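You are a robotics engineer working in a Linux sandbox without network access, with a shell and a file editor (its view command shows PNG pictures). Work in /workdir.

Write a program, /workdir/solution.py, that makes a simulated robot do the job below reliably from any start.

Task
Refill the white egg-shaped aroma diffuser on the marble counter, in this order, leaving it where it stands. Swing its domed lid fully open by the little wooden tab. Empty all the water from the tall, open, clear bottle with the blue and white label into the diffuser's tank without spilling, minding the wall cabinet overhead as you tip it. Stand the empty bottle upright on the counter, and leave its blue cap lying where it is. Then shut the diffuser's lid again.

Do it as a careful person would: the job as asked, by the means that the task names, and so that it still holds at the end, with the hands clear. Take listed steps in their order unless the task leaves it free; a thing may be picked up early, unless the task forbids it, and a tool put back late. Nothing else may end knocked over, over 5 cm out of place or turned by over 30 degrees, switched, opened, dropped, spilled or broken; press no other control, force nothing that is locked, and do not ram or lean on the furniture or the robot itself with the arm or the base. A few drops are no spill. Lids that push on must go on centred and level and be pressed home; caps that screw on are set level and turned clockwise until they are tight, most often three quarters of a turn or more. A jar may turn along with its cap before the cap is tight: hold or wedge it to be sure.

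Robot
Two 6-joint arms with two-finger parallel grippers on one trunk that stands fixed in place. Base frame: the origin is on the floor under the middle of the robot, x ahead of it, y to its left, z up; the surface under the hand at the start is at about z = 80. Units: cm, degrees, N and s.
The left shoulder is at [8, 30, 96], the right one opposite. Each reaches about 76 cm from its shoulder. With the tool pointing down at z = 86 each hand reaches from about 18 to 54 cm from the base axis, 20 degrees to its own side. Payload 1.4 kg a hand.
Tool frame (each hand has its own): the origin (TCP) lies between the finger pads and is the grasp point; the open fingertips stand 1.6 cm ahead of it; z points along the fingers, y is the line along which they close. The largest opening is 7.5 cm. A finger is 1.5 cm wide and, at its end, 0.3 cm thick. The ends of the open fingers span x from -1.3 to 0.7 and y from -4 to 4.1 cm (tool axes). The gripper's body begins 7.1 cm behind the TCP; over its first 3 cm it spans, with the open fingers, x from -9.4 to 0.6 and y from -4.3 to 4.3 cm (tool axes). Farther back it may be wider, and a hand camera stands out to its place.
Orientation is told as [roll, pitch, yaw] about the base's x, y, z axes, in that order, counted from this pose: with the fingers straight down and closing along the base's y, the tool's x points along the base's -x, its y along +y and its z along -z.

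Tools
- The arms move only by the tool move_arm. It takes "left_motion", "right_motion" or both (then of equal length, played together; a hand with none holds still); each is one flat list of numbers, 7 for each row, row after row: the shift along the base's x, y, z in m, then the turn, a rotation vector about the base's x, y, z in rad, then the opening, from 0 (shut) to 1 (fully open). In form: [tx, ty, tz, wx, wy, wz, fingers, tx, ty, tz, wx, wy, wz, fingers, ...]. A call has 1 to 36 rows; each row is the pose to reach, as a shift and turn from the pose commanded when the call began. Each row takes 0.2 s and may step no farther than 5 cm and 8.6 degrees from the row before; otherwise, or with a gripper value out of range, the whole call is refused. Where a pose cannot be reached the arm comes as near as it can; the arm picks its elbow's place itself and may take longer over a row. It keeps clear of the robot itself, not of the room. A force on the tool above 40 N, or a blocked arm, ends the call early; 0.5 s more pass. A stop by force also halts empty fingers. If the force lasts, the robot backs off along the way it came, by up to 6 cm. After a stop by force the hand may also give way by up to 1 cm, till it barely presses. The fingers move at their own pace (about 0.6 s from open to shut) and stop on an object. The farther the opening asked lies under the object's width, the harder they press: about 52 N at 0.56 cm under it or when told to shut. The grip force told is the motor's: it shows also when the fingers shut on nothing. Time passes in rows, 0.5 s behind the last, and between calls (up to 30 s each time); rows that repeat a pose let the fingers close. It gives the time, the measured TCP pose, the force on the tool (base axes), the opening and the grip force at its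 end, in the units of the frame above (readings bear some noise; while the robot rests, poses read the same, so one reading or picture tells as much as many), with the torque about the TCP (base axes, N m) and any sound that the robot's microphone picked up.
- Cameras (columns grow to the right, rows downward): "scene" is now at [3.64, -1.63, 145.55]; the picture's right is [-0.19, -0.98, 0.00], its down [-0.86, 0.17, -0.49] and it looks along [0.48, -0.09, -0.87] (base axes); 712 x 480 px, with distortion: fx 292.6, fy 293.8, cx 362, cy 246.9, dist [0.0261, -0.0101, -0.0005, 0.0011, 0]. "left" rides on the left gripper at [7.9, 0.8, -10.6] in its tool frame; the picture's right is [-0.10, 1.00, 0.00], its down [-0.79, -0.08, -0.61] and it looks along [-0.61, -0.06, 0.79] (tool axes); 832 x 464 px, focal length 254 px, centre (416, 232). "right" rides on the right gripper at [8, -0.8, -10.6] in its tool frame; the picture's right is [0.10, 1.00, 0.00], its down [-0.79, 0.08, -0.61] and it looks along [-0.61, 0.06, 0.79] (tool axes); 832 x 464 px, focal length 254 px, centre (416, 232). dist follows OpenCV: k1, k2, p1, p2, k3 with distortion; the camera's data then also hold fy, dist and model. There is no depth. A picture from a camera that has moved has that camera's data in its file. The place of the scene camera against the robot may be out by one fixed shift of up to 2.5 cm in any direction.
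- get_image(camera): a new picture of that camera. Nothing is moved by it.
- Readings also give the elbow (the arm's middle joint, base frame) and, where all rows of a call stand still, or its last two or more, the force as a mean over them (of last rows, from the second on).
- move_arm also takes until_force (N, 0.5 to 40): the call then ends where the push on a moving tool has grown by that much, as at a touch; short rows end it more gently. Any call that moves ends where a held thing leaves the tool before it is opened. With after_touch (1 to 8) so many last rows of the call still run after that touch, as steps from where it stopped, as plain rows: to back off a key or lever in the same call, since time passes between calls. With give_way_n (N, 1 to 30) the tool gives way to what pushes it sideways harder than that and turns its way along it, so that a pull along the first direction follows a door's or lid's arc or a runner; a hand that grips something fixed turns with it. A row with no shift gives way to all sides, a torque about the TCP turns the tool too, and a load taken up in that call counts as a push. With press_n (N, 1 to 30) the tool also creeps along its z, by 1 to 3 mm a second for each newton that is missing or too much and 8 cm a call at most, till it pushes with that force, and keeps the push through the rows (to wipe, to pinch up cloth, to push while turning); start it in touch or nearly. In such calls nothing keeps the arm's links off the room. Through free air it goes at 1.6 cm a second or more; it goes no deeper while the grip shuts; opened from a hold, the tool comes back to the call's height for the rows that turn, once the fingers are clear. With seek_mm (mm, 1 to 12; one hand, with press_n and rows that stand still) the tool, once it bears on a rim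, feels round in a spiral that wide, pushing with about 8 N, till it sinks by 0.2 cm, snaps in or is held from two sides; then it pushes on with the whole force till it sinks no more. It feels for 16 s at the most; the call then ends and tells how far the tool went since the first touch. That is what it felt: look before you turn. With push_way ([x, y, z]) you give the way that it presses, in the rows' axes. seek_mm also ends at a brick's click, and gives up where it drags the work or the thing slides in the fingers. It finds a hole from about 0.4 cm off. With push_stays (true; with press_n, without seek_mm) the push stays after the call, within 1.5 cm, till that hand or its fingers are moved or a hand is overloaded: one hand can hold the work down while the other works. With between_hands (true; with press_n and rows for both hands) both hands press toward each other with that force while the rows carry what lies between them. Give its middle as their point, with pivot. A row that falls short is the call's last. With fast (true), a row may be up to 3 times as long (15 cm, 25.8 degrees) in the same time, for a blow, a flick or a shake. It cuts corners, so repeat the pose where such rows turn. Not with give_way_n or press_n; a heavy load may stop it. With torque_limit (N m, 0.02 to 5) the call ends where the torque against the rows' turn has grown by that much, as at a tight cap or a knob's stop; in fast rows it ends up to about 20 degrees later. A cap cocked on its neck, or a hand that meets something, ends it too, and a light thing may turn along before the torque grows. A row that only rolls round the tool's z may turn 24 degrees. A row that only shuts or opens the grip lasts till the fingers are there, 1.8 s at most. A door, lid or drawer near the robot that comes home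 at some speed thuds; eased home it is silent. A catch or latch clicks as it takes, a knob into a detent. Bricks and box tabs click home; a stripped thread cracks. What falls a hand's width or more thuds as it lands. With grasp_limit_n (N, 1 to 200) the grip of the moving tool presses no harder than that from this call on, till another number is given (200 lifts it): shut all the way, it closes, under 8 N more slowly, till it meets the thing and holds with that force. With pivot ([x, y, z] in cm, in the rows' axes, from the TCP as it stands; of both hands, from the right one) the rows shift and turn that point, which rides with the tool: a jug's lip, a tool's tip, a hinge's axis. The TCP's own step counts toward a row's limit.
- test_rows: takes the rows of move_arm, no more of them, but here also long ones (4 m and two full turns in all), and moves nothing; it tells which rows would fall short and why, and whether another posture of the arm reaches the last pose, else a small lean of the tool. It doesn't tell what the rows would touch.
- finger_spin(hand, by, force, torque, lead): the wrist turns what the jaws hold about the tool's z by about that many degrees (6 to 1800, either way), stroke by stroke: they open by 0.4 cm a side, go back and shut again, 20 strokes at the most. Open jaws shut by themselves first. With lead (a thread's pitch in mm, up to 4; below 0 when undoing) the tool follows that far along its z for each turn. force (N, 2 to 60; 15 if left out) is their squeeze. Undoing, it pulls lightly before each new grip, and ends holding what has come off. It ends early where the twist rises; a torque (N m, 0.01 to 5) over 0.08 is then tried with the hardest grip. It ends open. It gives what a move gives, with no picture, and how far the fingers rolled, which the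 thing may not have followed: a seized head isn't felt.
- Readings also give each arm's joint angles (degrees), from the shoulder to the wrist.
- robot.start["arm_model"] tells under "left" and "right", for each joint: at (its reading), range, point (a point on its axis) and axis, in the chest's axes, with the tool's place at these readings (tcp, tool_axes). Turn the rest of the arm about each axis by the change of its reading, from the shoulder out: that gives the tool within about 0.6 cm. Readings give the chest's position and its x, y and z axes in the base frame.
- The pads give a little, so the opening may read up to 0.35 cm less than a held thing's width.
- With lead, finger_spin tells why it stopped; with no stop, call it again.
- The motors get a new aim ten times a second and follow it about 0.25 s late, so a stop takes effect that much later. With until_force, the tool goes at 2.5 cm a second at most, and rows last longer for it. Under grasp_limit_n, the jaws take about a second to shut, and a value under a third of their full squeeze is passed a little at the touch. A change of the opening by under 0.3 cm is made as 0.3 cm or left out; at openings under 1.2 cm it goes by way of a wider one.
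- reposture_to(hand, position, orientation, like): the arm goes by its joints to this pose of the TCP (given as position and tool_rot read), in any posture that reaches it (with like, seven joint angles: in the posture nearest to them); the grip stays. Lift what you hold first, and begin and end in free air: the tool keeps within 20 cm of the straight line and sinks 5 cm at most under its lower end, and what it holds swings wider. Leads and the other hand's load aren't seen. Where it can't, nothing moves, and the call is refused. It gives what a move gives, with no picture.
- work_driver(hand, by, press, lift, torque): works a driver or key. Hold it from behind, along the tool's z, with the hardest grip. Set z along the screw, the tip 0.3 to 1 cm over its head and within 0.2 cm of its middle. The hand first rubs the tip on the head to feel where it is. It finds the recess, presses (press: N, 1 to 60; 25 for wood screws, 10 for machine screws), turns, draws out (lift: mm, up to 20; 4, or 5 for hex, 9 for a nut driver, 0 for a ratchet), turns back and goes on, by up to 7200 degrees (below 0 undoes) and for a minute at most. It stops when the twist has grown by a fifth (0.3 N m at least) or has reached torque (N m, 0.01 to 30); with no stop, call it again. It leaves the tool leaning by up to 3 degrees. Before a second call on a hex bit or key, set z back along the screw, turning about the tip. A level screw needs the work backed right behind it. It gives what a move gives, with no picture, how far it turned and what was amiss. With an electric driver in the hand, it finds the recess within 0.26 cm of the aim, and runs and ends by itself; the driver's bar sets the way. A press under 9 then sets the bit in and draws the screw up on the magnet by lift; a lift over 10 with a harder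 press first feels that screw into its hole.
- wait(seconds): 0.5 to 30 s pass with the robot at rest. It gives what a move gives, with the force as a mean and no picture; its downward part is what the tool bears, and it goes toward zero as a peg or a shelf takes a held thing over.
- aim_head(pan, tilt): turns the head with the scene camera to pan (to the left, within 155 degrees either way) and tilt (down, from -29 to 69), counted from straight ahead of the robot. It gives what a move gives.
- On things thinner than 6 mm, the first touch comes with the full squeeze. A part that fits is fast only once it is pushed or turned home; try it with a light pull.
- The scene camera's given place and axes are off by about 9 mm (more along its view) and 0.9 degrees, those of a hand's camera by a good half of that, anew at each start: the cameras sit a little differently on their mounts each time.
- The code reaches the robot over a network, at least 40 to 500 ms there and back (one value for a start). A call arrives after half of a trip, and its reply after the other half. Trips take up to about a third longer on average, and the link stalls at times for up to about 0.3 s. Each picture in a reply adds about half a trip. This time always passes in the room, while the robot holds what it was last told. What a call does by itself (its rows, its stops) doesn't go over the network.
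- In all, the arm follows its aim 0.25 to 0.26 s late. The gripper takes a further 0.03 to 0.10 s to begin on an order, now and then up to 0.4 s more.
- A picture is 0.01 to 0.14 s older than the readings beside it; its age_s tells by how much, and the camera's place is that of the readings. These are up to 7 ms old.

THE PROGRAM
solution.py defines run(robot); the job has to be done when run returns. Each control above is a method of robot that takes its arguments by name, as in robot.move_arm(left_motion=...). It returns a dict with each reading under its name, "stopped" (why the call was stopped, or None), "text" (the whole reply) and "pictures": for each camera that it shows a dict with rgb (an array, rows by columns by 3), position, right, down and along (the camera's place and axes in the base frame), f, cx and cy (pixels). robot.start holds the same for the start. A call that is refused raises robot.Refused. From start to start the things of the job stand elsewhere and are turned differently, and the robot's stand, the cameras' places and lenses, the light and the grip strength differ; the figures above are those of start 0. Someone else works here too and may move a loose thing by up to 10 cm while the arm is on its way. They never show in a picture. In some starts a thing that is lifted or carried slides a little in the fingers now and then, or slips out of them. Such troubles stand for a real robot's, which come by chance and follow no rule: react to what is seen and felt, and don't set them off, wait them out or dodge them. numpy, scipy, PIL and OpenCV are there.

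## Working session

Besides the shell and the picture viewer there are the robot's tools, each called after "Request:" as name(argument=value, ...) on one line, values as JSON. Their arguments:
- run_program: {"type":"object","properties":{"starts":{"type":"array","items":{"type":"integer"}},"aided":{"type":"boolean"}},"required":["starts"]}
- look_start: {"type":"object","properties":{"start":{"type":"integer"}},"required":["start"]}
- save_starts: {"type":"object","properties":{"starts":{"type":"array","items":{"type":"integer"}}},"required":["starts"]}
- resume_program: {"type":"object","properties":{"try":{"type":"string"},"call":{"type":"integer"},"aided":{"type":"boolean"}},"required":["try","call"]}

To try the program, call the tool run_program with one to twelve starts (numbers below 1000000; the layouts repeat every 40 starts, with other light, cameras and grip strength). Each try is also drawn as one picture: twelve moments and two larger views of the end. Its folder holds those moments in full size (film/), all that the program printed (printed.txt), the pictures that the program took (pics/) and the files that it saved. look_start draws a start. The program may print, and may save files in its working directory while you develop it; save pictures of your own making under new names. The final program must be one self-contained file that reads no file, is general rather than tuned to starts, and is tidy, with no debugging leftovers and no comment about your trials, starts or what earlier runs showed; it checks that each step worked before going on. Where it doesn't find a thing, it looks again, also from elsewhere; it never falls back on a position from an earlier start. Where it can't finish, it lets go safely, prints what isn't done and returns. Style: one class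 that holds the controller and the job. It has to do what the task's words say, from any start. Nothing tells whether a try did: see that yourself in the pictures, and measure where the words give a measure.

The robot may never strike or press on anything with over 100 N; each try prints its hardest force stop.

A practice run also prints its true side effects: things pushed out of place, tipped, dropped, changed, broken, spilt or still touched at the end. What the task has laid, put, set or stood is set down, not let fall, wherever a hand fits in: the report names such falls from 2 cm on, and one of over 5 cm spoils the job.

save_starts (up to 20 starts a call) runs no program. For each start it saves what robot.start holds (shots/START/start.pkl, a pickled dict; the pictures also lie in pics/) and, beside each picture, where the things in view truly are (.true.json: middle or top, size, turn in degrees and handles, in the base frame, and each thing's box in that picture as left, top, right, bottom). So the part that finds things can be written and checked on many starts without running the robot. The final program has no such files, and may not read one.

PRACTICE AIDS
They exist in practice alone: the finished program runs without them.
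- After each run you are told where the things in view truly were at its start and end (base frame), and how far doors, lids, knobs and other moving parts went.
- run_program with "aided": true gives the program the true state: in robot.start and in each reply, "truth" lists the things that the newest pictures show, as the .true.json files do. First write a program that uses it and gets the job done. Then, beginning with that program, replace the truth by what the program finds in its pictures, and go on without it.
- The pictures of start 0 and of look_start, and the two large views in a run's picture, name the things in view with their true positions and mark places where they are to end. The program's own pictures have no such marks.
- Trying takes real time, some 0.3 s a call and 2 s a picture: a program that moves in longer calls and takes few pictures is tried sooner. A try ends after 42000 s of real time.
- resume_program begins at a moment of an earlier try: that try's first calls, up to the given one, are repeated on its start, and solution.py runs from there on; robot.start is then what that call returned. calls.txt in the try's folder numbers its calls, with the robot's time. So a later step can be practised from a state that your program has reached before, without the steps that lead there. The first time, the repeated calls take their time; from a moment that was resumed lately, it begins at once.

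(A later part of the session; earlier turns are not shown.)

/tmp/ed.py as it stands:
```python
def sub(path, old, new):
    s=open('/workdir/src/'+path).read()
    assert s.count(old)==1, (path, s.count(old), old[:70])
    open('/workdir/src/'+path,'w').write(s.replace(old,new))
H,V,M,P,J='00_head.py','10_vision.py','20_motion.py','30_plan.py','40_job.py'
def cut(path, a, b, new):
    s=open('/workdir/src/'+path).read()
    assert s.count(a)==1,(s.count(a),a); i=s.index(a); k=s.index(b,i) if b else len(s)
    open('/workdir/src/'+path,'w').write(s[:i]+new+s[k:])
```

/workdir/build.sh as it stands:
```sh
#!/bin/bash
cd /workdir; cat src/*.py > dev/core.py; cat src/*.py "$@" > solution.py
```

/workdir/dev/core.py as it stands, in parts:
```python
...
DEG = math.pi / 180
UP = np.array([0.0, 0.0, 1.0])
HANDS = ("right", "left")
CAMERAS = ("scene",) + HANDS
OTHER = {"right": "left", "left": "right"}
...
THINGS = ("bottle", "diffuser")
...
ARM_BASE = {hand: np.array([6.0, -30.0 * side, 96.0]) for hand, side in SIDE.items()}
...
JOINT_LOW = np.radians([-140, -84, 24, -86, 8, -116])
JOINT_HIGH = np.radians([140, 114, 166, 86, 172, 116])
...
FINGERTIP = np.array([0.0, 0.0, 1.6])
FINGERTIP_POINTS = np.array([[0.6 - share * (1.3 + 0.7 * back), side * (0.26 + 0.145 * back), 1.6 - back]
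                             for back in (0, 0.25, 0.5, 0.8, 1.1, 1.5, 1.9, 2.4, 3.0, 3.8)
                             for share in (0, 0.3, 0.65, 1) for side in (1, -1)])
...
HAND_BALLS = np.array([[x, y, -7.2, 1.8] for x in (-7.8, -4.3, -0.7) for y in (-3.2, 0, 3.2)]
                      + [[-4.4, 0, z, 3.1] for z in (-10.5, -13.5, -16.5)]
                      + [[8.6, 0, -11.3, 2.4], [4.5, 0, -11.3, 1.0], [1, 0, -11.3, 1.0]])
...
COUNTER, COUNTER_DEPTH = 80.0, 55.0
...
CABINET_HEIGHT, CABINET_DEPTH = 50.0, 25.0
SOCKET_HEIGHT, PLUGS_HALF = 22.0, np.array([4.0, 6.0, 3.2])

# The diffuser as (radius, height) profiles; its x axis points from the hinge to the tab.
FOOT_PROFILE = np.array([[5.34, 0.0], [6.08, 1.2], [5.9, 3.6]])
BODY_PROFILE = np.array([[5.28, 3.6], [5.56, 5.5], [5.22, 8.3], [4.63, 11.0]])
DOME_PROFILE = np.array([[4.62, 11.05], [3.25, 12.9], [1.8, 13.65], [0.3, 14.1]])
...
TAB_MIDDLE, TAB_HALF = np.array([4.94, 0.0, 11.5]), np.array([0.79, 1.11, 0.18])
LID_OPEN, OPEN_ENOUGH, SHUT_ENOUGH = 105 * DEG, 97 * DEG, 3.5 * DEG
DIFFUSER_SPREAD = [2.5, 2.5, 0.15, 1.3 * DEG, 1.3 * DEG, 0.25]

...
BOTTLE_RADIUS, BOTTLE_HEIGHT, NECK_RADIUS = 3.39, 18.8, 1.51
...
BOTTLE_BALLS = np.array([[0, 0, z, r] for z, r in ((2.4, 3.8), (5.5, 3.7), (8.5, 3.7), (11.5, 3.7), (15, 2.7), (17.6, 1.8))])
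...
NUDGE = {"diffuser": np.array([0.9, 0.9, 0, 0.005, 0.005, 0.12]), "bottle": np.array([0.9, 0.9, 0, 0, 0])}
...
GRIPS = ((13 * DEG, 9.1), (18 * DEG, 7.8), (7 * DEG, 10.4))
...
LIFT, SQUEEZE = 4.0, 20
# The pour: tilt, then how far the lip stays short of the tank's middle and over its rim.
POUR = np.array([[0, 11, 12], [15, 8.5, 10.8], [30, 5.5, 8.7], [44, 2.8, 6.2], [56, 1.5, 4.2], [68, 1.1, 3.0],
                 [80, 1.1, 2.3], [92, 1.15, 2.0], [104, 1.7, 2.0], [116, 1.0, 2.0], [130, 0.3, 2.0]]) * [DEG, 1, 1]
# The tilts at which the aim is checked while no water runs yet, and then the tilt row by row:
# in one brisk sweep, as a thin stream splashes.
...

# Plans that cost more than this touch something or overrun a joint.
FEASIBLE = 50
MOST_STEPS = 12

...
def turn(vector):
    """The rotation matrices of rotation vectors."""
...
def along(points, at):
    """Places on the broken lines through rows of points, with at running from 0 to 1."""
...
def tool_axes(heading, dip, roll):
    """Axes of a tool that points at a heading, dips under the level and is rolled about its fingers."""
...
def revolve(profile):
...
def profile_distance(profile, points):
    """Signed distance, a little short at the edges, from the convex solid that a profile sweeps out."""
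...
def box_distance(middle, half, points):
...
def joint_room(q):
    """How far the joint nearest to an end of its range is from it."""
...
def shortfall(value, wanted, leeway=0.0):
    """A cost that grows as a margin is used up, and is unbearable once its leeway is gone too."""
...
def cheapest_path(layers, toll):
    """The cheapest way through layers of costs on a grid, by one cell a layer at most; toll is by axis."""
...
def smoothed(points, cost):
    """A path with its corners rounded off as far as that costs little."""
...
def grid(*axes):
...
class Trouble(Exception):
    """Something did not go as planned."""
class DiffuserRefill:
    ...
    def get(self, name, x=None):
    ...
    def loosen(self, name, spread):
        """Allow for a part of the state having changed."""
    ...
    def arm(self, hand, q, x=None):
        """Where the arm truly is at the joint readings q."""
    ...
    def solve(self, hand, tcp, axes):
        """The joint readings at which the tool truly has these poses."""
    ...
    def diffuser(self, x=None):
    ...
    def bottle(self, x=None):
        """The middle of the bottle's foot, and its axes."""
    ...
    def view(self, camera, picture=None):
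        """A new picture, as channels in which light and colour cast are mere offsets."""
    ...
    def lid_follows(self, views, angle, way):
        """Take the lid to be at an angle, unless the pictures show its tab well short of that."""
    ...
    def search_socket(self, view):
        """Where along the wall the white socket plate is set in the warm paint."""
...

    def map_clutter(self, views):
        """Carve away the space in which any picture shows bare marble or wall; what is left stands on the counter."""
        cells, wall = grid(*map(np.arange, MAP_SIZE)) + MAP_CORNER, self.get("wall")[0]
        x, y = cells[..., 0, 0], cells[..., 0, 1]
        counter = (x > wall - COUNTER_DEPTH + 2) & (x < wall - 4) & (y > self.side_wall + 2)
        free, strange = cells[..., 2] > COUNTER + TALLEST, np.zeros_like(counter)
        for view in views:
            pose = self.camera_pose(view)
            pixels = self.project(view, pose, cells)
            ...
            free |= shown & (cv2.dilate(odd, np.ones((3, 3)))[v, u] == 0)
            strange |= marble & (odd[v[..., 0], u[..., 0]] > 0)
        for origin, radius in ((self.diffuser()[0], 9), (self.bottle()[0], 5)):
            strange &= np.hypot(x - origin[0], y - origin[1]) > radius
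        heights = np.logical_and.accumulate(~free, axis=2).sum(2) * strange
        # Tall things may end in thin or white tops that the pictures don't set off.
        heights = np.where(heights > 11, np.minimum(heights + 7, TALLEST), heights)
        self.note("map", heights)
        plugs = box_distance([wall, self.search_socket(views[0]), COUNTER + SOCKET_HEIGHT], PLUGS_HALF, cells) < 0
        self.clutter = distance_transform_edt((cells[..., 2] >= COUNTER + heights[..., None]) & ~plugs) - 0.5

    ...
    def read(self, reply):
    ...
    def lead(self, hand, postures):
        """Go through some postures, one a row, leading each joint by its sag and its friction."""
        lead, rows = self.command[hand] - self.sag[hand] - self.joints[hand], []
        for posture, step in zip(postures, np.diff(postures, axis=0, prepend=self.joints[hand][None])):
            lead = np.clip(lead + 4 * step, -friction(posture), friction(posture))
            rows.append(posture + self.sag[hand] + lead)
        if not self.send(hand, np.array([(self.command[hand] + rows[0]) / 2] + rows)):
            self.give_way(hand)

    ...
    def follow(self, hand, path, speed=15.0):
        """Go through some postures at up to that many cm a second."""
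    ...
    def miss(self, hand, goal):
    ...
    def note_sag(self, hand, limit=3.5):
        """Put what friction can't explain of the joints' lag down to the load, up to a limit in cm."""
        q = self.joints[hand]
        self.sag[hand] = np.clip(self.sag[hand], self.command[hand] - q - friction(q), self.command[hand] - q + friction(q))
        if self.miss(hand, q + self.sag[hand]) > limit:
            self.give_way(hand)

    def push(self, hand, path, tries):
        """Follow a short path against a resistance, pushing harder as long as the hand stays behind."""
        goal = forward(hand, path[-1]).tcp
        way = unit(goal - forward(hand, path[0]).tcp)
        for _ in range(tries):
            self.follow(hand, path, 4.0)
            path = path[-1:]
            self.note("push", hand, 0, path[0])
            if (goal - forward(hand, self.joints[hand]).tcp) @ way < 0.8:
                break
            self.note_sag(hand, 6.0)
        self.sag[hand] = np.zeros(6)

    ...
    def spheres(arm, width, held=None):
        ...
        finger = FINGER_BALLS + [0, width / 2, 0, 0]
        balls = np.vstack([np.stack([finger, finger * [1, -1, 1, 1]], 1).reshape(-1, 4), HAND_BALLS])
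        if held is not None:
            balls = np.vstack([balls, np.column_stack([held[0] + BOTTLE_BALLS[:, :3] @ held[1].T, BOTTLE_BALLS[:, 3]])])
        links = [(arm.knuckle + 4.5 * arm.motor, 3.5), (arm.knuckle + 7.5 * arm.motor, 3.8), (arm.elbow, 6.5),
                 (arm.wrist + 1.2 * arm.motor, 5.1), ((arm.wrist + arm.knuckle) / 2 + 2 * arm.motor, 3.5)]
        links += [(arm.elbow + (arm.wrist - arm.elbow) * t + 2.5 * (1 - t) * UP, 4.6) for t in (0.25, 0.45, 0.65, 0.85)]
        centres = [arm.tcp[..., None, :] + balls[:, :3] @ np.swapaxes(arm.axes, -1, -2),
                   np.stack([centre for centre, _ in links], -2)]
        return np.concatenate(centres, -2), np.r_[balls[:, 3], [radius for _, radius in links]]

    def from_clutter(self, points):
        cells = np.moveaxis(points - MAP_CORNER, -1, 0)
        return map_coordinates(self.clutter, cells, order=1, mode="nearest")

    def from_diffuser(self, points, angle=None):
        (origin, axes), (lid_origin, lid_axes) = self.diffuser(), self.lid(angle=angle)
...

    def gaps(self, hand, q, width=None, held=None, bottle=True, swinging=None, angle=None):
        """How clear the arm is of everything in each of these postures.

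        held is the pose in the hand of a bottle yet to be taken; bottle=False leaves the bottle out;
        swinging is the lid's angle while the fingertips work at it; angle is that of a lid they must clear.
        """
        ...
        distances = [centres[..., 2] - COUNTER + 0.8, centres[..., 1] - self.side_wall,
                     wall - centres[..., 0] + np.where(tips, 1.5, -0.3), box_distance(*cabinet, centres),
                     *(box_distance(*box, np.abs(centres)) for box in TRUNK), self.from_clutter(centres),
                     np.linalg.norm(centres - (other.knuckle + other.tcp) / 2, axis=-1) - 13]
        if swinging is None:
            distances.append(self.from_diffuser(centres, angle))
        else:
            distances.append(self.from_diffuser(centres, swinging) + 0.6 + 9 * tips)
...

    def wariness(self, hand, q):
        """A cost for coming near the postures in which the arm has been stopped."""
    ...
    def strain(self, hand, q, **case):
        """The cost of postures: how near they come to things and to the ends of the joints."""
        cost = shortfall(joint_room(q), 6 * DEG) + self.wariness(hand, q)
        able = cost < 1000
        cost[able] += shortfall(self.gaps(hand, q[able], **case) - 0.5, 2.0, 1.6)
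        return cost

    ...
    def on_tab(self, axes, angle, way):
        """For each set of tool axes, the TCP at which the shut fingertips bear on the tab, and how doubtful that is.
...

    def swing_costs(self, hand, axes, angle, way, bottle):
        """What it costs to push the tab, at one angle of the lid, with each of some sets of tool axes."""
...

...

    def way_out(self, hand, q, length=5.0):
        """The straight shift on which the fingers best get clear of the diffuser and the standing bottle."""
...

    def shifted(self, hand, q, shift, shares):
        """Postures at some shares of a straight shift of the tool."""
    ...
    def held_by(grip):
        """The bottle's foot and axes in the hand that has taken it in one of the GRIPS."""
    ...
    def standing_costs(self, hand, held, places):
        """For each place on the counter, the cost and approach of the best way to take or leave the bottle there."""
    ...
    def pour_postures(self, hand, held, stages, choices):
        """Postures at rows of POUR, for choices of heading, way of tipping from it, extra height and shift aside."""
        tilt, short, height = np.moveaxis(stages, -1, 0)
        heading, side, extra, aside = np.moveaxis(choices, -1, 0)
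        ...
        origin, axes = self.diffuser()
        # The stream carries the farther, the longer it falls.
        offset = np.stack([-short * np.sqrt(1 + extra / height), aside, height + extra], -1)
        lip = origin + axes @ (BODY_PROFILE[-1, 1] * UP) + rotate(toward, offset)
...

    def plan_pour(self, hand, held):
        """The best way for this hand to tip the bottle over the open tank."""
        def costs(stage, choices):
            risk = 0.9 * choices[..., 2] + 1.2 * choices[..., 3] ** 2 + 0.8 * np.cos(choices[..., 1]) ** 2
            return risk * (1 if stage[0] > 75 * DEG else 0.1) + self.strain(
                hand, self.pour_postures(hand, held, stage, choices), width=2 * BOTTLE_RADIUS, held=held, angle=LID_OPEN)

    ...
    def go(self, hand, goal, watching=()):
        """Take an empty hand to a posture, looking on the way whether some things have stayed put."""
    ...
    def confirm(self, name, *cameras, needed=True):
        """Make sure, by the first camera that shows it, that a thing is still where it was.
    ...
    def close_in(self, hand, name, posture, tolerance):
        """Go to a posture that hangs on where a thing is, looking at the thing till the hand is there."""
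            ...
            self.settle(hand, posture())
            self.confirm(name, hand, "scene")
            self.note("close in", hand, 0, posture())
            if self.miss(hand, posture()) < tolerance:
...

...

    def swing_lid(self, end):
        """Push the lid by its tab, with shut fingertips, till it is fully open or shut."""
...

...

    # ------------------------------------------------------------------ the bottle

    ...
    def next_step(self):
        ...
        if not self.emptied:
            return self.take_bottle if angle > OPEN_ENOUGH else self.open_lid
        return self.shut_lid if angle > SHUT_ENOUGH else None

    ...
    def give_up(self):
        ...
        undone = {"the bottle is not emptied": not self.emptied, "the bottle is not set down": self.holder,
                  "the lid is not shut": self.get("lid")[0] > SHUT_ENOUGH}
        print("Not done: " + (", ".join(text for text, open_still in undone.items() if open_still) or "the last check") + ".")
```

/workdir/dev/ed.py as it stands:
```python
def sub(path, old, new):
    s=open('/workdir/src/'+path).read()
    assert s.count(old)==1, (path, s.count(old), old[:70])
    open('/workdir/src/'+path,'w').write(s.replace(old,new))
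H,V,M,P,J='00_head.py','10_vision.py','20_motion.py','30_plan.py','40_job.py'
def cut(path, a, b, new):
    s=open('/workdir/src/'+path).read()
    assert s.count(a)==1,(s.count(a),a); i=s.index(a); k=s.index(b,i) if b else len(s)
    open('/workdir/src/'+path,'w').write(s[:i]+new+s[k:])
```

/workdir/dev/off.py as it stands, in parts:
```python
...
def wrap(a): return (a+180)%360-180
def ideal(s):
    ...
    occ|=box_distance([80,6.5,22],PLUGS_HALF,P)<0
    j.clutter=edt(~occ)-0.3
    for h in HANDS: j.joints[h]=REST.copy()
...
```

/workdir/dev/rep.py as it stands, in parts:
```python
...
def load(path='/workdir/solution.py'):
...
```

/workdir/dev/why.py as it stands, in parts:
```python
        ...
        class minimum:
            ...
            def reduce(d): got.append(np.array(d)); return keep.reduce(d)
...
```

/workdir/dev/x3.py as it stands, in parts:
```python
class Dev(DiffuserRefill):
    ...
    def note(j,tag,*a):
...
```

View /workdir/v/a.png

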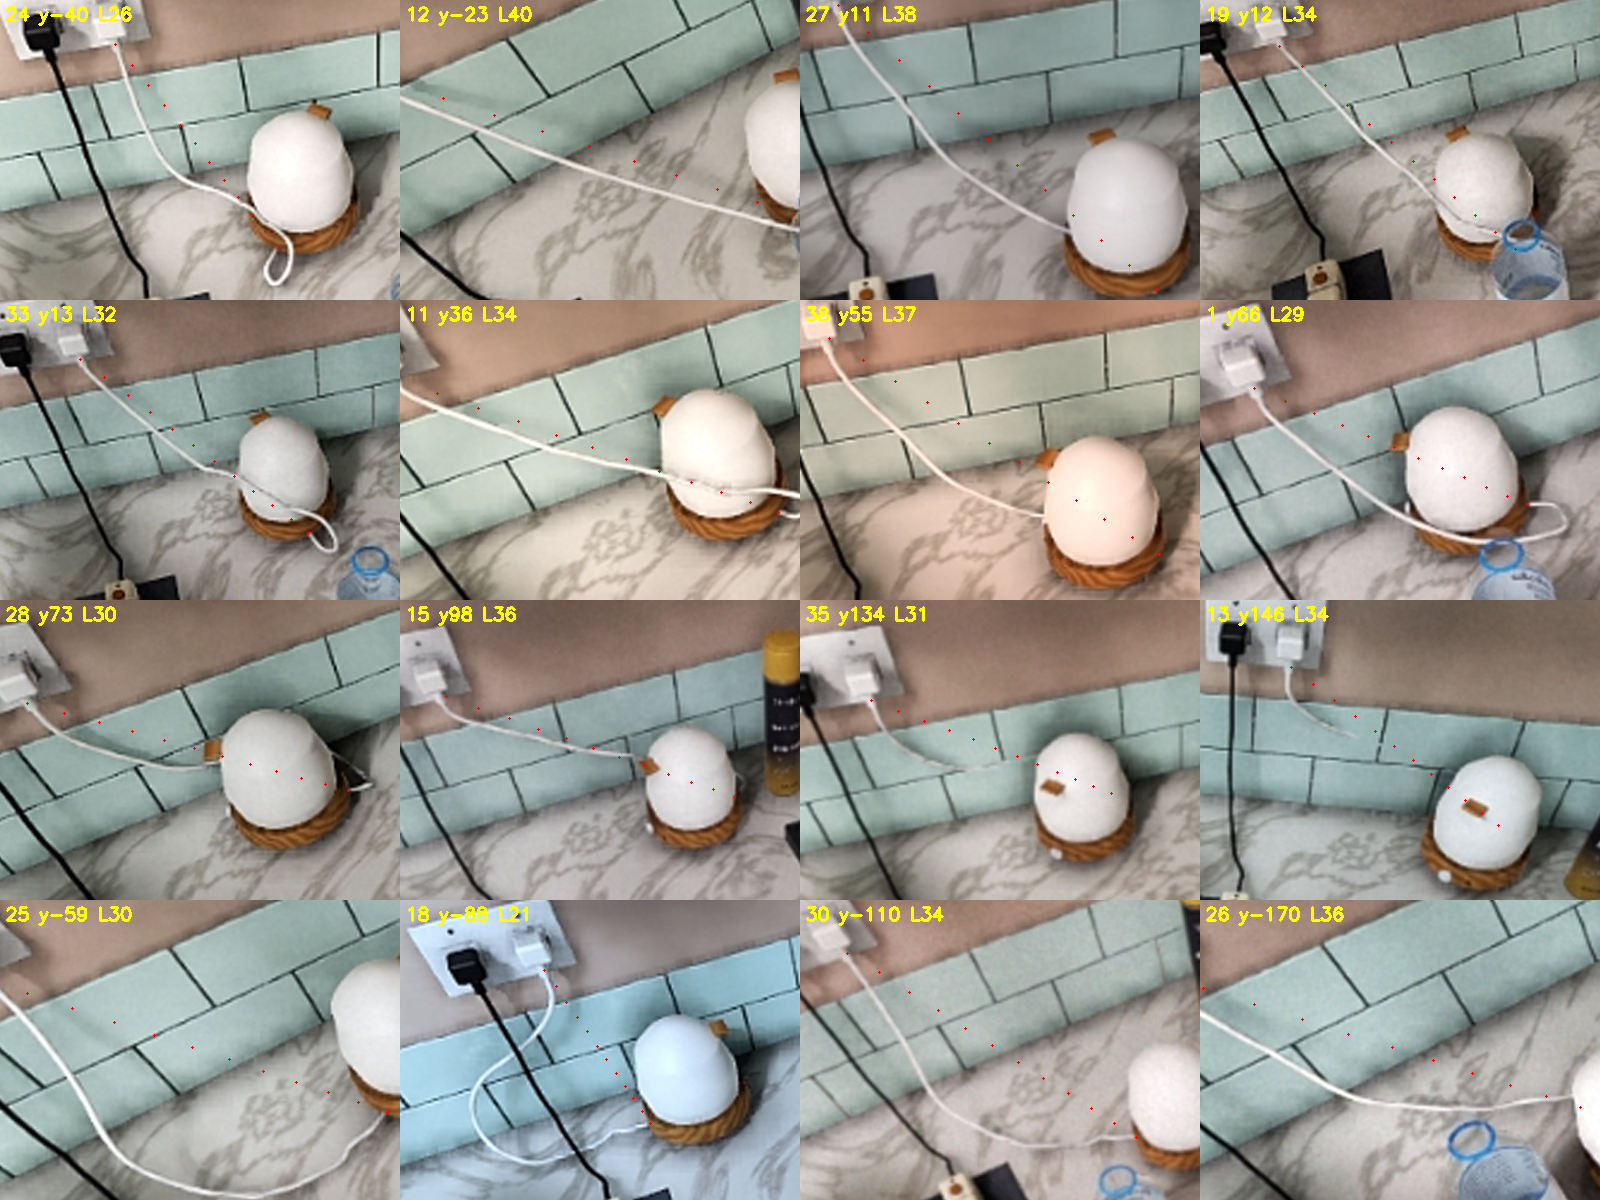

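```bash
cd /workdir && cp -r src src_before_028 && cat > dev/e7.py <<'E'
from ed import *
# ---- pour table
cut(H,'# The pour: tilt, then how far','# The tilts at which the aim','''# The pour: the tilt; how far the lip stays short of the tank's middle, and over its rim; how much it draws
# back for each cm that it has to be higher; and how much that matters, as a longer fall splashes.
POUR = np.array([[0, 11, 12, 0, 0.1], [15, 8.7, 10.8, 0, 0.1], [30, 6.2, 8.7, 0, 0.1], [44, 4.0, 6.5, 0, 0.1],
                 [56, 2.7, 5.2, 0, 0.1], [68, 1.6, 4.3, 0, 0.1], [80, 0.6, 3.2, 0.1, 0.6], [92, 0.1, 2.4, 0.3, 2.5],
                 [104, 0.7, 2.1, 0.45, 3.5], [116, 0.3, 1.8, 0.2, 1.2], [130, 0, 1.8, 0.1, 0.4]]) * [DEG, 1, 1, 1, 1]
''')
sub(H,'SOCKET_HEIGHT, PLUGS_HALF = 22.0, np.array([4.0, 6.0, 3.2])','SOCKET_HEIGHT, PLUGS_HALF = 22.0, np.array([4.0, 6.0, 3.2])\nTILE_THICKNESS = 0.8')
sub(H,'''LID_OPEN, OPEN_ENOUGH, SHUT_ENOUGH = 105 * DEG, 97 * DEG, 3.5 * DEG
''','''CORD_LOOP = np.array([-10.0, 0.0, 4.0])
LID_OPEN, OPEN_WITHIN, SHUT_WITHIN = 105 * DEG, 7 * DEG, 3.5 * DEG
# Places on the dome where it may be pushed shut.
DOME_SPOTS = ((2.0, 0.0), (1.5, 3.0), (1.5, -3.0))
''')
sub(H,'MOST_STEPS = 12','MOST_STEPS = 18')
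# ---- motion
sub(M,'''            rows.append(posture + self.sag[hand] + lead)
''','''            rows.append(np.clip(posture + self.sag[hand] + lead, JOINT_LOW - 3 * DEG, JOINT_HIGH + 3 * DEG))
''')
sub(M,'''        if self.miss(hand, q + self.sag[hand]) > limit:''','''        if self.miss(hand, q + self.sag[hand]) > limit or np.abs(self.sag[hand]).max() > 2 * DEG * limit:''')
sub(M,'def push(self, hand, path, tries):','def push(self, hand, path, tries, speed=4.0):')
sub(M,'''            self.follow(hand, path, 4.0)
            path = path[-1:]''','''            self.follow(hand, path, speed)
            path = path[-1:]''')
# ---- clearance
cut(P,'    def from_diffuser(self','    def gaps(self','''    def from_lid(self, points, angle=None):
        origin, axes = self.lid(angle=angle)
        points = (points - origin) @ axes
        return np.minimum(profile_distance(DOME_PROFILE, points), box_distance(TAB_MIDDLE, TAB_HALF, points))

    def from_diffuser(self, points, angle=None):
        origin, axes = self.diffuser()
        body = (points - origin) @ axes
        return np.minimum.reduce([profile_distance(FOOT_PROFILE, body), profile_distance(BODY_PROFILE, body), self.from_lid(points, angle)])

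''')
sub(P,'swinging=None, angle=None):','swinging=None, pouring=False):')
sub(P,'''swinging is the lid's angle while the fingertips work at it; angle is that of a lid they must clear.''','''swinging is the lid's angle while the fingertips work at it; pouring lets the bottle close to the tank.''')
sub(P,'np.where(tips, 1.5, -0.3)','np.where(tips, TILE_THICKNESS, -0.3)')
sub(P,'''        if swinging is None:
            distances.append(self.from_diffuser(centres, angle))
''','''        if pouring:
            in_bottle = np.arange(len(radii)) >= len(radii) - len(BOTTLE_BALLS)
            distances += [self.from_diffuser(centres) + 9 * in_bottle, self.from_lid(centres) + 0.6 * in_bottle]
        elif swinging is None:
            distances.append(self.from_diffuser(centres))
''')
cut(P,'        balls = np.vstack([np.stack([finger','    def from_clutter','''        balls = np.vstack([np.stack([finger, finger * [1, -1, 1, 1]], 1).reshape(-1, 4), HAND_BALLS])
        links = [(arm.knuckle + 4.5 * arm.motor, 3.5), (arm.knuckle + 7.5 * arm.motor, 3.8), (arm.elbow, 6.5),
                 (arm.wrist + 1.2 * arm.motor, 5.1), ((arm.wrist + arm.knuckle) / 2 + 2 * arm.motor, 3.5)]
        links += [(arm.elbow + (arm.wrist - arm.elbow) * t + 2.5 * (1 - t) * UP, 4.6) for t in (0.25, 0.45, 0.65, 0.85)]
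        tcp, axes = arm.tcp[..., None, :], np.swapaxes(arm.axes, -1, -2)
        centres = [tcp + balls[:, :3] @ axes, np.stack([centre for centre, _ in links], -2)]
        radii = [balls[:, 3], [radius for _, radius in links]]
        if held is not None:
            centres.append(tcp + (held[0] + BOTTLE_BALLS[:, :3] @ held[1].T) @ axes)
            radii.append(BOTTLE_BALLS[:, 3])
        return np.concatenate(centres, -2), np.concatenate(radii)

''')
sub(P,'''        cost = shortfall(joint_room(q), 6 * DEG) + self.wariness(hand, q)
''','''        stretch = np.maximum(2 - q[..., 2] / JOINT_LOW[2], 0)
        cost = shortfall(joint_room(q), 6 * DEG) + 4 * stretch ** 2 + self.wariness(hand, q)
''')
sub(P,'how near they come to things and to the ends of the joints.','how near they come to things, to the ends of the joints and to a straight elbow.')
# ---- lid
cut(P,'    def swing_costs(self','    def way_out(self','''    def on_dome(self, axes, angle, spot):
        """For each set of tool axes, the TCP at which the shut fingertips bear on a spot of the dome, and how doubtful that is."""
        origin, lid_axes = self.lid(angle=angle)
        points = (FINGERTIP_POINTS - FINGERTIP) @ np.swapaxes(lid_axes.T @ axes, -1, -2) + [*spot, 0]

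        def top(slack):
            surface = np.interp(np.hypot(points[..., 0], points[..., 1]) - slack, *DOME_PROFILE[::-1].T, right=0)
            return (surface - points[..., 2]).max(1)

        tip = np.outer(top(0), UP) + [*spot, 0]
        return origin + tip @ lid_axes.T - axes @ FINGERTIP, top(0.25) - top(-0.25)

    def swing_costs(self, plan, axes, angle):
        """What it costs to push the lid as planned, at one of its angles, with each of some sets of tool axes."""
        hand, normal = plan.hand, self.lid(angle=angle)[1][:, 2]
        touched = plan.touch(axes[:1] @ turn(np.cross(UP, plan.way * normal @ axes[0])), angle)
        rough = self.solve(hand, plan.place(angle) - axes @ FINGERTIP, axes)
        able = (joint_room(rough) > -3 * DEG) & (plan.way * axes[:, :, 2] @ normal > -0.8)
        costs = np.full(len(axes), 2000.0)
        if able.any():
            tcp, doubt = plan.touch(axes[able], angle)
            lid = max(angle, plan.start) if plan.way > 0 else angle
            costs[able] = (3 * doubt ** 2 + 1000 * (doubt > 2.2) + (np.linalg.norm(tcp - ARM_BASE[hand], axis=1) / 70) ** 3
                           + self.strain(hand, self.solve(hand, tcp, axes[able]), width=0, swinging=lid, bottle=plan.bottle))
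        return costs

''')
cut(P,'    def swing_costs(self','    def way_out(self','''    def on_lid(self, plan, axes, angle):
        return self.on_dome(axes, angle, plan.spot) if plan.spot else self.on_tab(axes, angle, plan.way)

    def swing_costs(self, plan, axes, angle):
        """What it costs to push the lid as planned, at one of its angles, with each of some sets of tool axes."""
        hand, (origin, lid_axes) = plan.hand, self.lid(angle=angle)
        tip = [*plan.spot, DOME_PROFILE[2, 1]] if plan.spot else TAB_MIDDLE + [0.2, 0, -0.5 * plan.way]
        rough = self.solve(hand, origin + lid_axes @ tip - axes @ FINGERTIP, axes)
        able = (joint_room(rough) > -3 * DEG) & (plan.way * axes[:, :, 2] @ lid_axes[:, 2] > -0.8)
        costs = np.full(len(axes), 2000.0)
        if able.any():
            tcp, doubt = self.on_lid(plan, axes[able], angle)
            lid = max(angle, self.get("lid")[0]) if plan.way > 0 else angle
            costs[able] = (3 * doubt ** 2 + 1000 * (doubt > 2.2) + (np.linalg.norm(tcp - ARM_BASE[hand], axis=1) / 70) ** 3
                           + self.strain(hand, self.solve(hand, tcp, axes[able]), width=0, swinging=lid, bottle=plan.bottle))
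        return costs * (3 if angle == plan.angles[0] else 1)

    def plan_swing(self, start, end, bottle=True):
        """The hand, the spot (None for the tab) and the hand's turn at each angle that best push the lid from start to end."""
        way, plans = np.sign(end - start), []
        angles = np.linspace(start, end, math.ceil(abs(end - start) / (10.6 * DEG)) + 1)
        choices = np.radians(grid(np.arange(-72, 89, 8), np.arange(-16, 65, 8), np.arange(-108, 109, 12)))
        axes = tool_axes(*choices.reshape(-1, 3).T)
        for spot in (None,) if way > 0 else DOME_SPOTS + (None,):
            for hand in HANDS:
                plan = SimpleNamespace(hand=hand, spot=spot, way=way, angles=angles, bottle=bottle)
                layers = np.array([self.swing_costs(plan, axes, angle) for angle in angles])
                cells, plan.cost = cheapest_path(layers.reshape((-1,) + choices.shape[:-1]), [0.4, 0.4, 0.15])
                plan.turns = choices[tuple(cells.T)]
                plans.append(plan)
            plan = min(plans, key=lambda plan: plan.cost)
            if plan.cost < EASY:
                break
        plan.turns = smoothed(plan.turns, lambda turns: np.mean(
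            [self.swing_costs(plan, tool_axes(*one[:, None]), angle) for one, angle in zip(turns, angles)]))
        return plan

    def swing_postures(self, plan, angles, leads=0.0):
        """The postures of a swing at these angles of the lid, with the fingertips that far ahead of the touch."""
        postures = []
        for angle, lead in np.broadcast(angles, leads):
            at = np.clip((angle - plan.angles[0]) / (plan.angles[-1] - plan.angles[0]), 0, 1)
            axes = tool_axes(*along(plan.turns, [at]).T)
            tcp = self.on_lid(plan, axes, angle)[0] + lead * plan.way * self.lid(angle=angle)[1][:, 2]
            postures.append(self.solve(plan.hand, tcp, axes)[0])
        return np.array(postures)

    def fully_open(self):
        """The angle at which the lid meets its stop, or the wall if that comes first."""
        angles = np.linspace(LID_OPEN, math.pi / 2, 16)
        origin, axes = self.lid(angle=angles)
        reach = (origin[:, None] + revolve(DOME_PROFILE) @ np.swapaxes(axes, 1, 2))[..., 0].max(1)
        return angles[reach < self.get("wall")[0] + TILE_THICKNESS].max(initial=angles[-1])

''')
sub(H,'''# Plans that cost more than this touch something or overrun a joint.
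FEASIBLE = 50''','''# Plans that cost less than EASY need no better; those over FEASIBLE touch something or overrun a joint.
EASY, FEASIBLE = 2.5, 50''')
# ---- pour
sub(P,'tilt, short, height = np.moveaxis(stages, -1, 0)','tilt, short, height, carry, _ = np.moveaxis(stages, -1, 0)')
sub(P,'''        # The stream carries the farther, the longer it falls.
        offset = np.stack([-short * np.sqrt(1 + extra / height), aside, height + extra], -1)''','''        offset = np.stack([-short - carry * extra, aside, height + extra], -1)''')
sub(P,'''            risk = 0.9 * choices[..., 2] + 1.2 * choices[..., 3] ** 2 + 0.8 * np.cos(choices[..., 1]) ** 2
            return risk * (1 if stage[0] > 75 * DEG else 0.1) + self.strain(
                hand, self.pour_postures(hand, held, stage, choices), width=2 * BOTTLE_RADIUS, held=held, angle=LID_OPEN)''','''            risk = choices[..., 2] * (1 + 0.2 * choices[..., 2]) + choices[..., 3] ** 2 + 0.4 * np.cos(choices[..., 1]) ** 2
            return risk * stage[4] + self.strain(
                hand, self.pour_postures(hand, held, stage, choices), width=2 * BOTTLE_RADIUS, held=held, pouring=True)''')
# ---- cord
sub(V,'''        plugs = box_distance([wall, self.search_socket(views[0]), COUNTER + SOCKET_HEIGHT], PLUGS_HALF, cells) < 0
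''','''        socket = np.array([wall, self.search_socket(views[0]), COUNTER + SOCKET_HEIGHT])
        for point in self.cords(socket):
            heights = np.maximum(heights, (point[2] - COUNTER) * (np.hypot(x - point[0], y - point[1]) < 1))
        plugs = box_distance(socket, PLUGS_HALF, cells) < 0
''')
sub(V,'''    def map_clutter(self, views):''','''    def cords(self, socket):
        """Points under which the cords hang: the diffuser's, as if drawn taut round its body, and its neighbour's."""
        origin, axes = self.diffuser()
        cord = np.linspace(socket + [-3, -3, -2], origin + axes @ CORD_LOOP, 40) - origin
        for _ in range(300):
            cord[1:-1] = (cord[:-2] + cord[2:]) / 2
            cord[:, :2] *= np.maximum(FOOT_PROFILE[1, 0] / np.linalg.norm(cord[:, :2], axis=1, keepdims=True), 1)
        return np.vstack([origin + cord, socket + np.linspace([-3, 3, -2], [-10, 2, -16], 15)])

    def map_clutter(self, views):''')
# ---- job
cut(J,'    def swing_lid(self','    # ------------------------------------------------------------------ the bottle','''    def swing_lid(self, start, end, clearance, press):
        """Push the lid with shut fingertips, from some cm clear of it at one angle to some cm beyond the touch at another."""
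        plan = self.plan_swing(start, end)
        hand, present = plan.hand, self.get("lid")[0]
        self.note("plan", plan)
        if plan.cost > FEASIBLE:
            raise Trouble("the lid is out of reach")

        def ready(angle=start):
            return self.swing_postures(plan, [angle], -clearance)[0]

        shift = self.way_out(hand, ready())
        self.go(hand, self.shifted(hand, ready(), shift, 1), THINGS)
        self.confirm("diffuser", hand, "scene", OTHER[hand])
        for share, tolerance in ((0.45, 0.4), (0, 0.22)):
            self.close_in(hand, "diffuser", lambda: self.shifted(hand, ready(), shift, share), tolerance)
        self.lid_touched = True
        self.loosen("diffuser", 0.25 * NUDGE["diffuser"])
        for last, angle in zip(plan.angles, plan.angles[1:]):
            path = self.swing_postures(plan, [(last + angle) / 2, angle])
            self.push(hand, path, 4, 4.0 if angle else 1.0)
            if plan.way * (angle - present) > 0 and not self.lid_follows([self.view(camera) for camera in CAMERAS], angle, plan.way):
                self.stops[hand].append(path[-1])
                raise Trouble("the fingertips came off the lid")
        self.push(hand, self.swing_postures(plan, [end, end], [0, press]), 2, 1.5)
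        self.follow(hand, ready(end), 4.0)
        self.follow(hand, self.shifted(hand, ready(end), self.way_out(hand, ready(end)), [0.5, 1]), 4.0)

    def open_lid(self):
        """Lift the lid by its tab; if it is ajar, the fingertips go in well under it."""
        self.swing_lid(max(self.get("lid")[0] - 18 * DEG, 0), min(self.fully_open() + 3 * DEG, LID_OPEN), 0.5, 0.4)

    def shut_lid(self):
        """Ease the lid home; one that was left just ajar is pressed harder."""
        angle = self.get("lid")[0]
        self.swing_lid(angle, 0.0, 0.6, 0.8 if angle > 20 * DEG else 2.0)

''')
sub(J,'angle > OPEN_ENOUGH else','angle > self.fully_open() - OPEN_WITHIN else')
sub(J,'return self.shut_lid if angle > SHUT_ENOUGH','return self.shut_lid if angle > SHUT_WITHIN')
sub(J,'[0] > SHUT_ENOUGH}','[0] > SHUT_WITHIN}')
sub(J,'''            self.confirm(name, hand, "scene")
            self.note("close in"''','''            self.confirm(name, hand, "scene", OTHER[hand], needed=False)
            self.note("close in"''')
E
python3 dev/e7.py && ./build.sh dev/x_common.py dev/x3.py && python3 - <<'E'
s=open('/workdir/dev/off.py').read()
s=s.replace("    j.clutter=edt(~occ)-0.3","    for p in j.cords(np.array([80+m[0],6.5+m[1],102]))-[m[0],m[1],80]: occ|=(np.hypot(P[...,0]-p[0],P[...,1]-p[1])<1)&(P[...,2]<p[2])\n    j.clutter=edt(~occ)-0.4")
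open('/workdir/dev/off.py','w').write(s)
import pickle
st=pickle.load(open('/workdir/shots/0/start.pkl','rb')); print([j['range'] for j in st['arm_model']['right']['joints']])
E
cat > dev/g3.py <<'E'
from off import *
for s in map(int,sys.argv[1:]):
    t=time.time(); j,T=ideal(s); out='%2d tab %4d'%(s,wrap(j.get('diffuser')[5]/DEG))
    p=j.plan_swing(0,min(j.fully_open()+3*DEG,LID_OPEN)); out+=' open %s %4.1f %-15s'%(p.hand[0],p.cost,(p.turns[0]/DEG).round().astype(int))
    j.state[j.part['lid']]=j.fully_open()
    p=j.plan_swing(j.fully_open(),0,False); out+=' shut %s %4.1f %-4s'%(p.hand[0],p.cost,p.spot and p.spot[1])
    R=[]
    for h in HANDS:
      for g in GRIPS:
        held=j.held_by(g); (c,),(hd,)=j.standing_costs(h,held,j.bottle()[0][None,:2])
        if c<50: p=j.plan_pour(h,held); R.append((p.cost+c,c,p,g,h))
    if R:
      _,c,p,g,h=min(R,key=lambda r:r[0])
      out+=' |%s g%d %.0f+%s'%(h[0],round(g[0]/DEG),c,'X' if p.cost>50 else '%.1f h%d..%d s%d..%d e%s a%.1f'%(p.cost,*(p.choices[[7,10],0]/DEG).round(),*(p.choices[[7,10],1]/DEG).round(),p.choices[7:,2].round(1),np.abs(p.choices[7:9,3]).max()))
    print(out,'%.0fs'%(time.time()-t),flush=True)
E
(python3 dev/g3.py 24 12 27 19 33 11 38 1 28 6 15 2 4 35 13 34 22 14 32 8 > v/o1.txt &  python3 dev/g3.py 31 26 37 9 3 21 0 30 20 36 7 23 18 29 17 16 10 39 5 25 > v/o2.txt; wait); cat v/o1.txt v/o2.txt
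```

```text
24 tab  -40 open r  2.0 [32 24 72]      shut r  0.8 0.0  |r g18 3+4.7 h60..60 s50..40 e[1.  1.  2.2 4. ] a0.0 11s
12 tab  -23 open r  2.4 [40 24 60]      shut r  0.5 0.0  |r g18 3+4.2 h70..70 s20..20 e[1. 0. 0. 1.] a0.8 11s
27 tab   11 open r  4.9 [56 24 48]      shut r  0.5 0.0  |r g18 3+4.5 h-67..-60 s-22..-20 e[1.1 0.3 0.3 1. ] a1.0 12s
19 tab   12 open r  3.2 [72 32 60]      shut r  0.5 0.0  |r g18 3+6.1 h80..70 s50..30 e[2.2 2.2 4.  2.2] a0.0 14s
33 tab   13 open r 25.2 [48 32 48]      shut r  0.7 0.0  |r g18 3+10.3 h-50..-40 s-40..-30 e[4.  4.  2.2 1. ] a0.8 11s
11 tab   36 open r 31.3 [ -8  32 -48]   shut r  0.8 0.0  |r g13 2+7.8 h-32..-30 s-42..-40 e[2.8 2.8 4.1 6. ] a0.6 9s
38 tab   55 open r  6.4 [  0  32 -48]   shut r  0.6 0.0  |r g13 2+3.1 h-50..-60 s-20..-20 e[1.1 1.3 2.4 4. ] a0.2 13s
 1 tab   66 open r 299.6 [ 24  48 -72]   shut r  0.9 0.0  |r g18 2+6.8 h-2..-10 s-50..-50 e[3.7 2.8 4.  6. ] a0.5 7s
28 tab   73 open l  1.6 [-32  16 -96]   shut r  0.9 0.0  |r g13 3+4.3 h-30..-10 s-50..-50 e[1.  2.2 4.  6. ] a0.0 10s
 6 tab   77 open l  1.3 [-56   8 -84]   shut r  0.7 0.0  |r g13 2+2.0 h-39..-60 s-30..-20 e[0.2 0.5 1.2 2.2] a0.3 12s
15 tab   98 open r  1.1 [-32   8  96]   shut r  1.2 3.0  |r g18 10+1.3 h-36..-30 s-40..-40 e[0.1 0.2 0.5 1. ] a0.5 9s
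 2 tab  113 open r  0.7 [ -32   16 -108] shut r  0.6 0.0  |l g7 2+1.2 h-73..-70 s-50..-50 e[0.1 0.  0.  0. ] a0.6 13s
 4 tab  118 open r  1.4 [ -8  16 -72]   shut r  1.0 0.0  |r g7 3+1.4 h8..-10 s-48..-50 e[0.3 0.8 1.4 2.2] a0.2 10s
35 tab  134 open r  1.0 [-24   8 -84]   shut r  2.5 3.0  |r g13 3+1.0 h-24..-30 s-40..-40 e[0. 0. 0. 0.] a0.3 11s
13 tab  146 open r  1.3 [16  0 84]      shut r  8.7 None |r g7 2+0.9 h-20..-20 s-50..-50 e[0. 0. 0. 0.] a0.6 9s
34 tab  158 open r  1.3 [-32   8 -48]   shut r  1.8 0.0  |r g13 2+0.6 h0..-20 s-40..-40 e[0. 0. 0. 0.] a0.0 14s
22 tab  165 open r  0.9 [16  0 72]      shut r  2.0 3.0  |r g13 3+0.5 h-8..-20 s-40..-40 e[0. 0. 0. 0.] a0.0 12s
14 tab  174 open r  0.6 [-8  8 84]      shut r  2.2 3.0  |r g13 3+0.3 h-32..-40 s-30..-30 e[0. 0. 0. 0.] a0.3 16s
32 tab -180 open r  0.7 [  0   8 108]   shut r  1.9 3.0  |l g7 2+1.6 h-30..-30 s60..60 e[0.2 0.1 0.1 0. ] a1.0 12s
 8 tab -172 open r  0.9 [-32   0 -72]   shut r  2.5 3.0  |l g7 2+0.8 h-10..-10 s50..50 e[0.2 0.4 0.7 1. ] a0.3 15s
31 tab -172 open r  0.8 [ 16   8 108]   shut l  2.1 -3.0 |r g13 2+0.4 h-28..-40 s-30..-30 e[0. 0. 0. 0.] a0.0 15s
26 tab -170 open r  0.4 [ -8   8 -96]   shut l  1.3 0.0  |r g13 2+0.3 h-40..-40 s-30..-30 e[0. 0. 0. 0.] a0.0 15s
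37 tab -169 open r  0.8 [ 16   8 108]   shut l  2.2 -3.0 |r g13 2+0.4 h-18..-20 s-40..-40 e[0.1 0.3 0.6 1. ] a0.0 13s
 9 tab -158 open r  0.8 [-32   8 -96]   shut l  2.3 0.0  |r g13 2+0.3 h52..60 s30..30 e[0. 0. 0. 0.] a0.3 12s
 3 tab -149 open r  0.5 [ 56   8 -84]   shut l  0.9 0.0  |r g13 3+0.2 h-20..-20 s-30..-30 e[0. 0. 0. 0.] a0.0 14s
21 tab -128 open r  0.9 [40  0 84]      shut l  1.3 0.0  |r g7 2+0.8 h9..0 s-46..-50 e[0.2 0.4 0.7 1. ] a0.0 11s
 0 tab -127 open r  0.5 [ 24   8 108]   shut r  0.6 0.0  |r g7 2+0.4 h6..-10 s-40..-40 e[0.1 0.3 0.6 1. ] a0.0 12s
30 tab -110 open r  0.5 [ 32   8 108]   shut r  0.6 0.0  |r g13 3+0.5 h51..70 s30..30 e[0.  0.1 0.4 1. ] a0.1 13s
20 tab -102 open r  1.0 [ 56   0 108]   shut l  1.3 0.0  |r g7 2+0.8 h50..50 s50..50 e[0.2 0.4 0.7 1. ] a0.3 9s
36 tab  -98 open r  1.0 [48 -8 84]      shut r  1.2 0.0  |r g13 3+1.1 h40..40 s46..50 e[0.2 0.4 0.7 1. ] a0.0 10s
 7 tab  -96 open r  1.3 [ 0 16 96]      shut r  1.2 0.0  |r g7 2+3.0 h-2..0 s62..70 e[0.2 1.  2.3 4. ] a0.8 9s
23 tab  -90 open r  0.7 [ 48   8 108]   shut r  0.7 0.0  |r g13 2+0.7 h48..50 s41..50 e[0.1 0.3 0.6 1. ] a0.0 15s
18 tab  -88 open r  1.3 [48  0 84]      shut l  1.4 0.0  |r g13 6+2.9 h37..50 s59..50 e[0.8 0.6 0.4 0. ] a0.6 7s
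29 tab  -82 open r  1.6 [ 8 32 84]      shut r  1.1 0.0  |r g13 2+3.3 h10..30 s60..60 e[1. 0. 0. 1.] a0.8 11s
17 tab  -81 open r  0.9 [ 48   0 -72]   shut r  0.7 0.0  |r g13 2+1.0 h48..50 s32..50 e[0.  0.  0.2 1. ] a0.0 16s
16 tab  -80 open r  1.5 [ 8 16 84]      shut r  1.0 0.0  |r g13 3+3.3 h0..20 s60..60 e[1.  1.  2.2 4. ] a0.0 9s
10 tab  -76 open r  1.4 [40  0 84]      shut r  1.2 0.0  |r g7 4+2.7 h38..30 s58..60 e[0.2 1.  2.3 4. ] a0.7 7s
39 tab  -76 open r  0.8 [ 48   8 -96]   shut r  0.6 0.0  |r g13 2+1.0 h49..70 s40..40 e[0.1 0.3 0.6 1. ] a0.4 16s
 5 tab  -68 open r  1.6 [16 24 96]      shut r  1.0 0.0  |r g13 2+2.9 h56..60 s54..40 e[0.4 0.4 1.1 2.2] a0.3 9s
25 tab  -59 open r  2.6 [ 8 16 84]      shut r  0.7 0.0  |r g18 3+4.7 h38..30 s32..50 e[1.  2.3 4.  6. ] a0.7 12sTraceback (most recent call last):
  File "<stdin>", line 5, in <module>
KeyError: 'joints'
```

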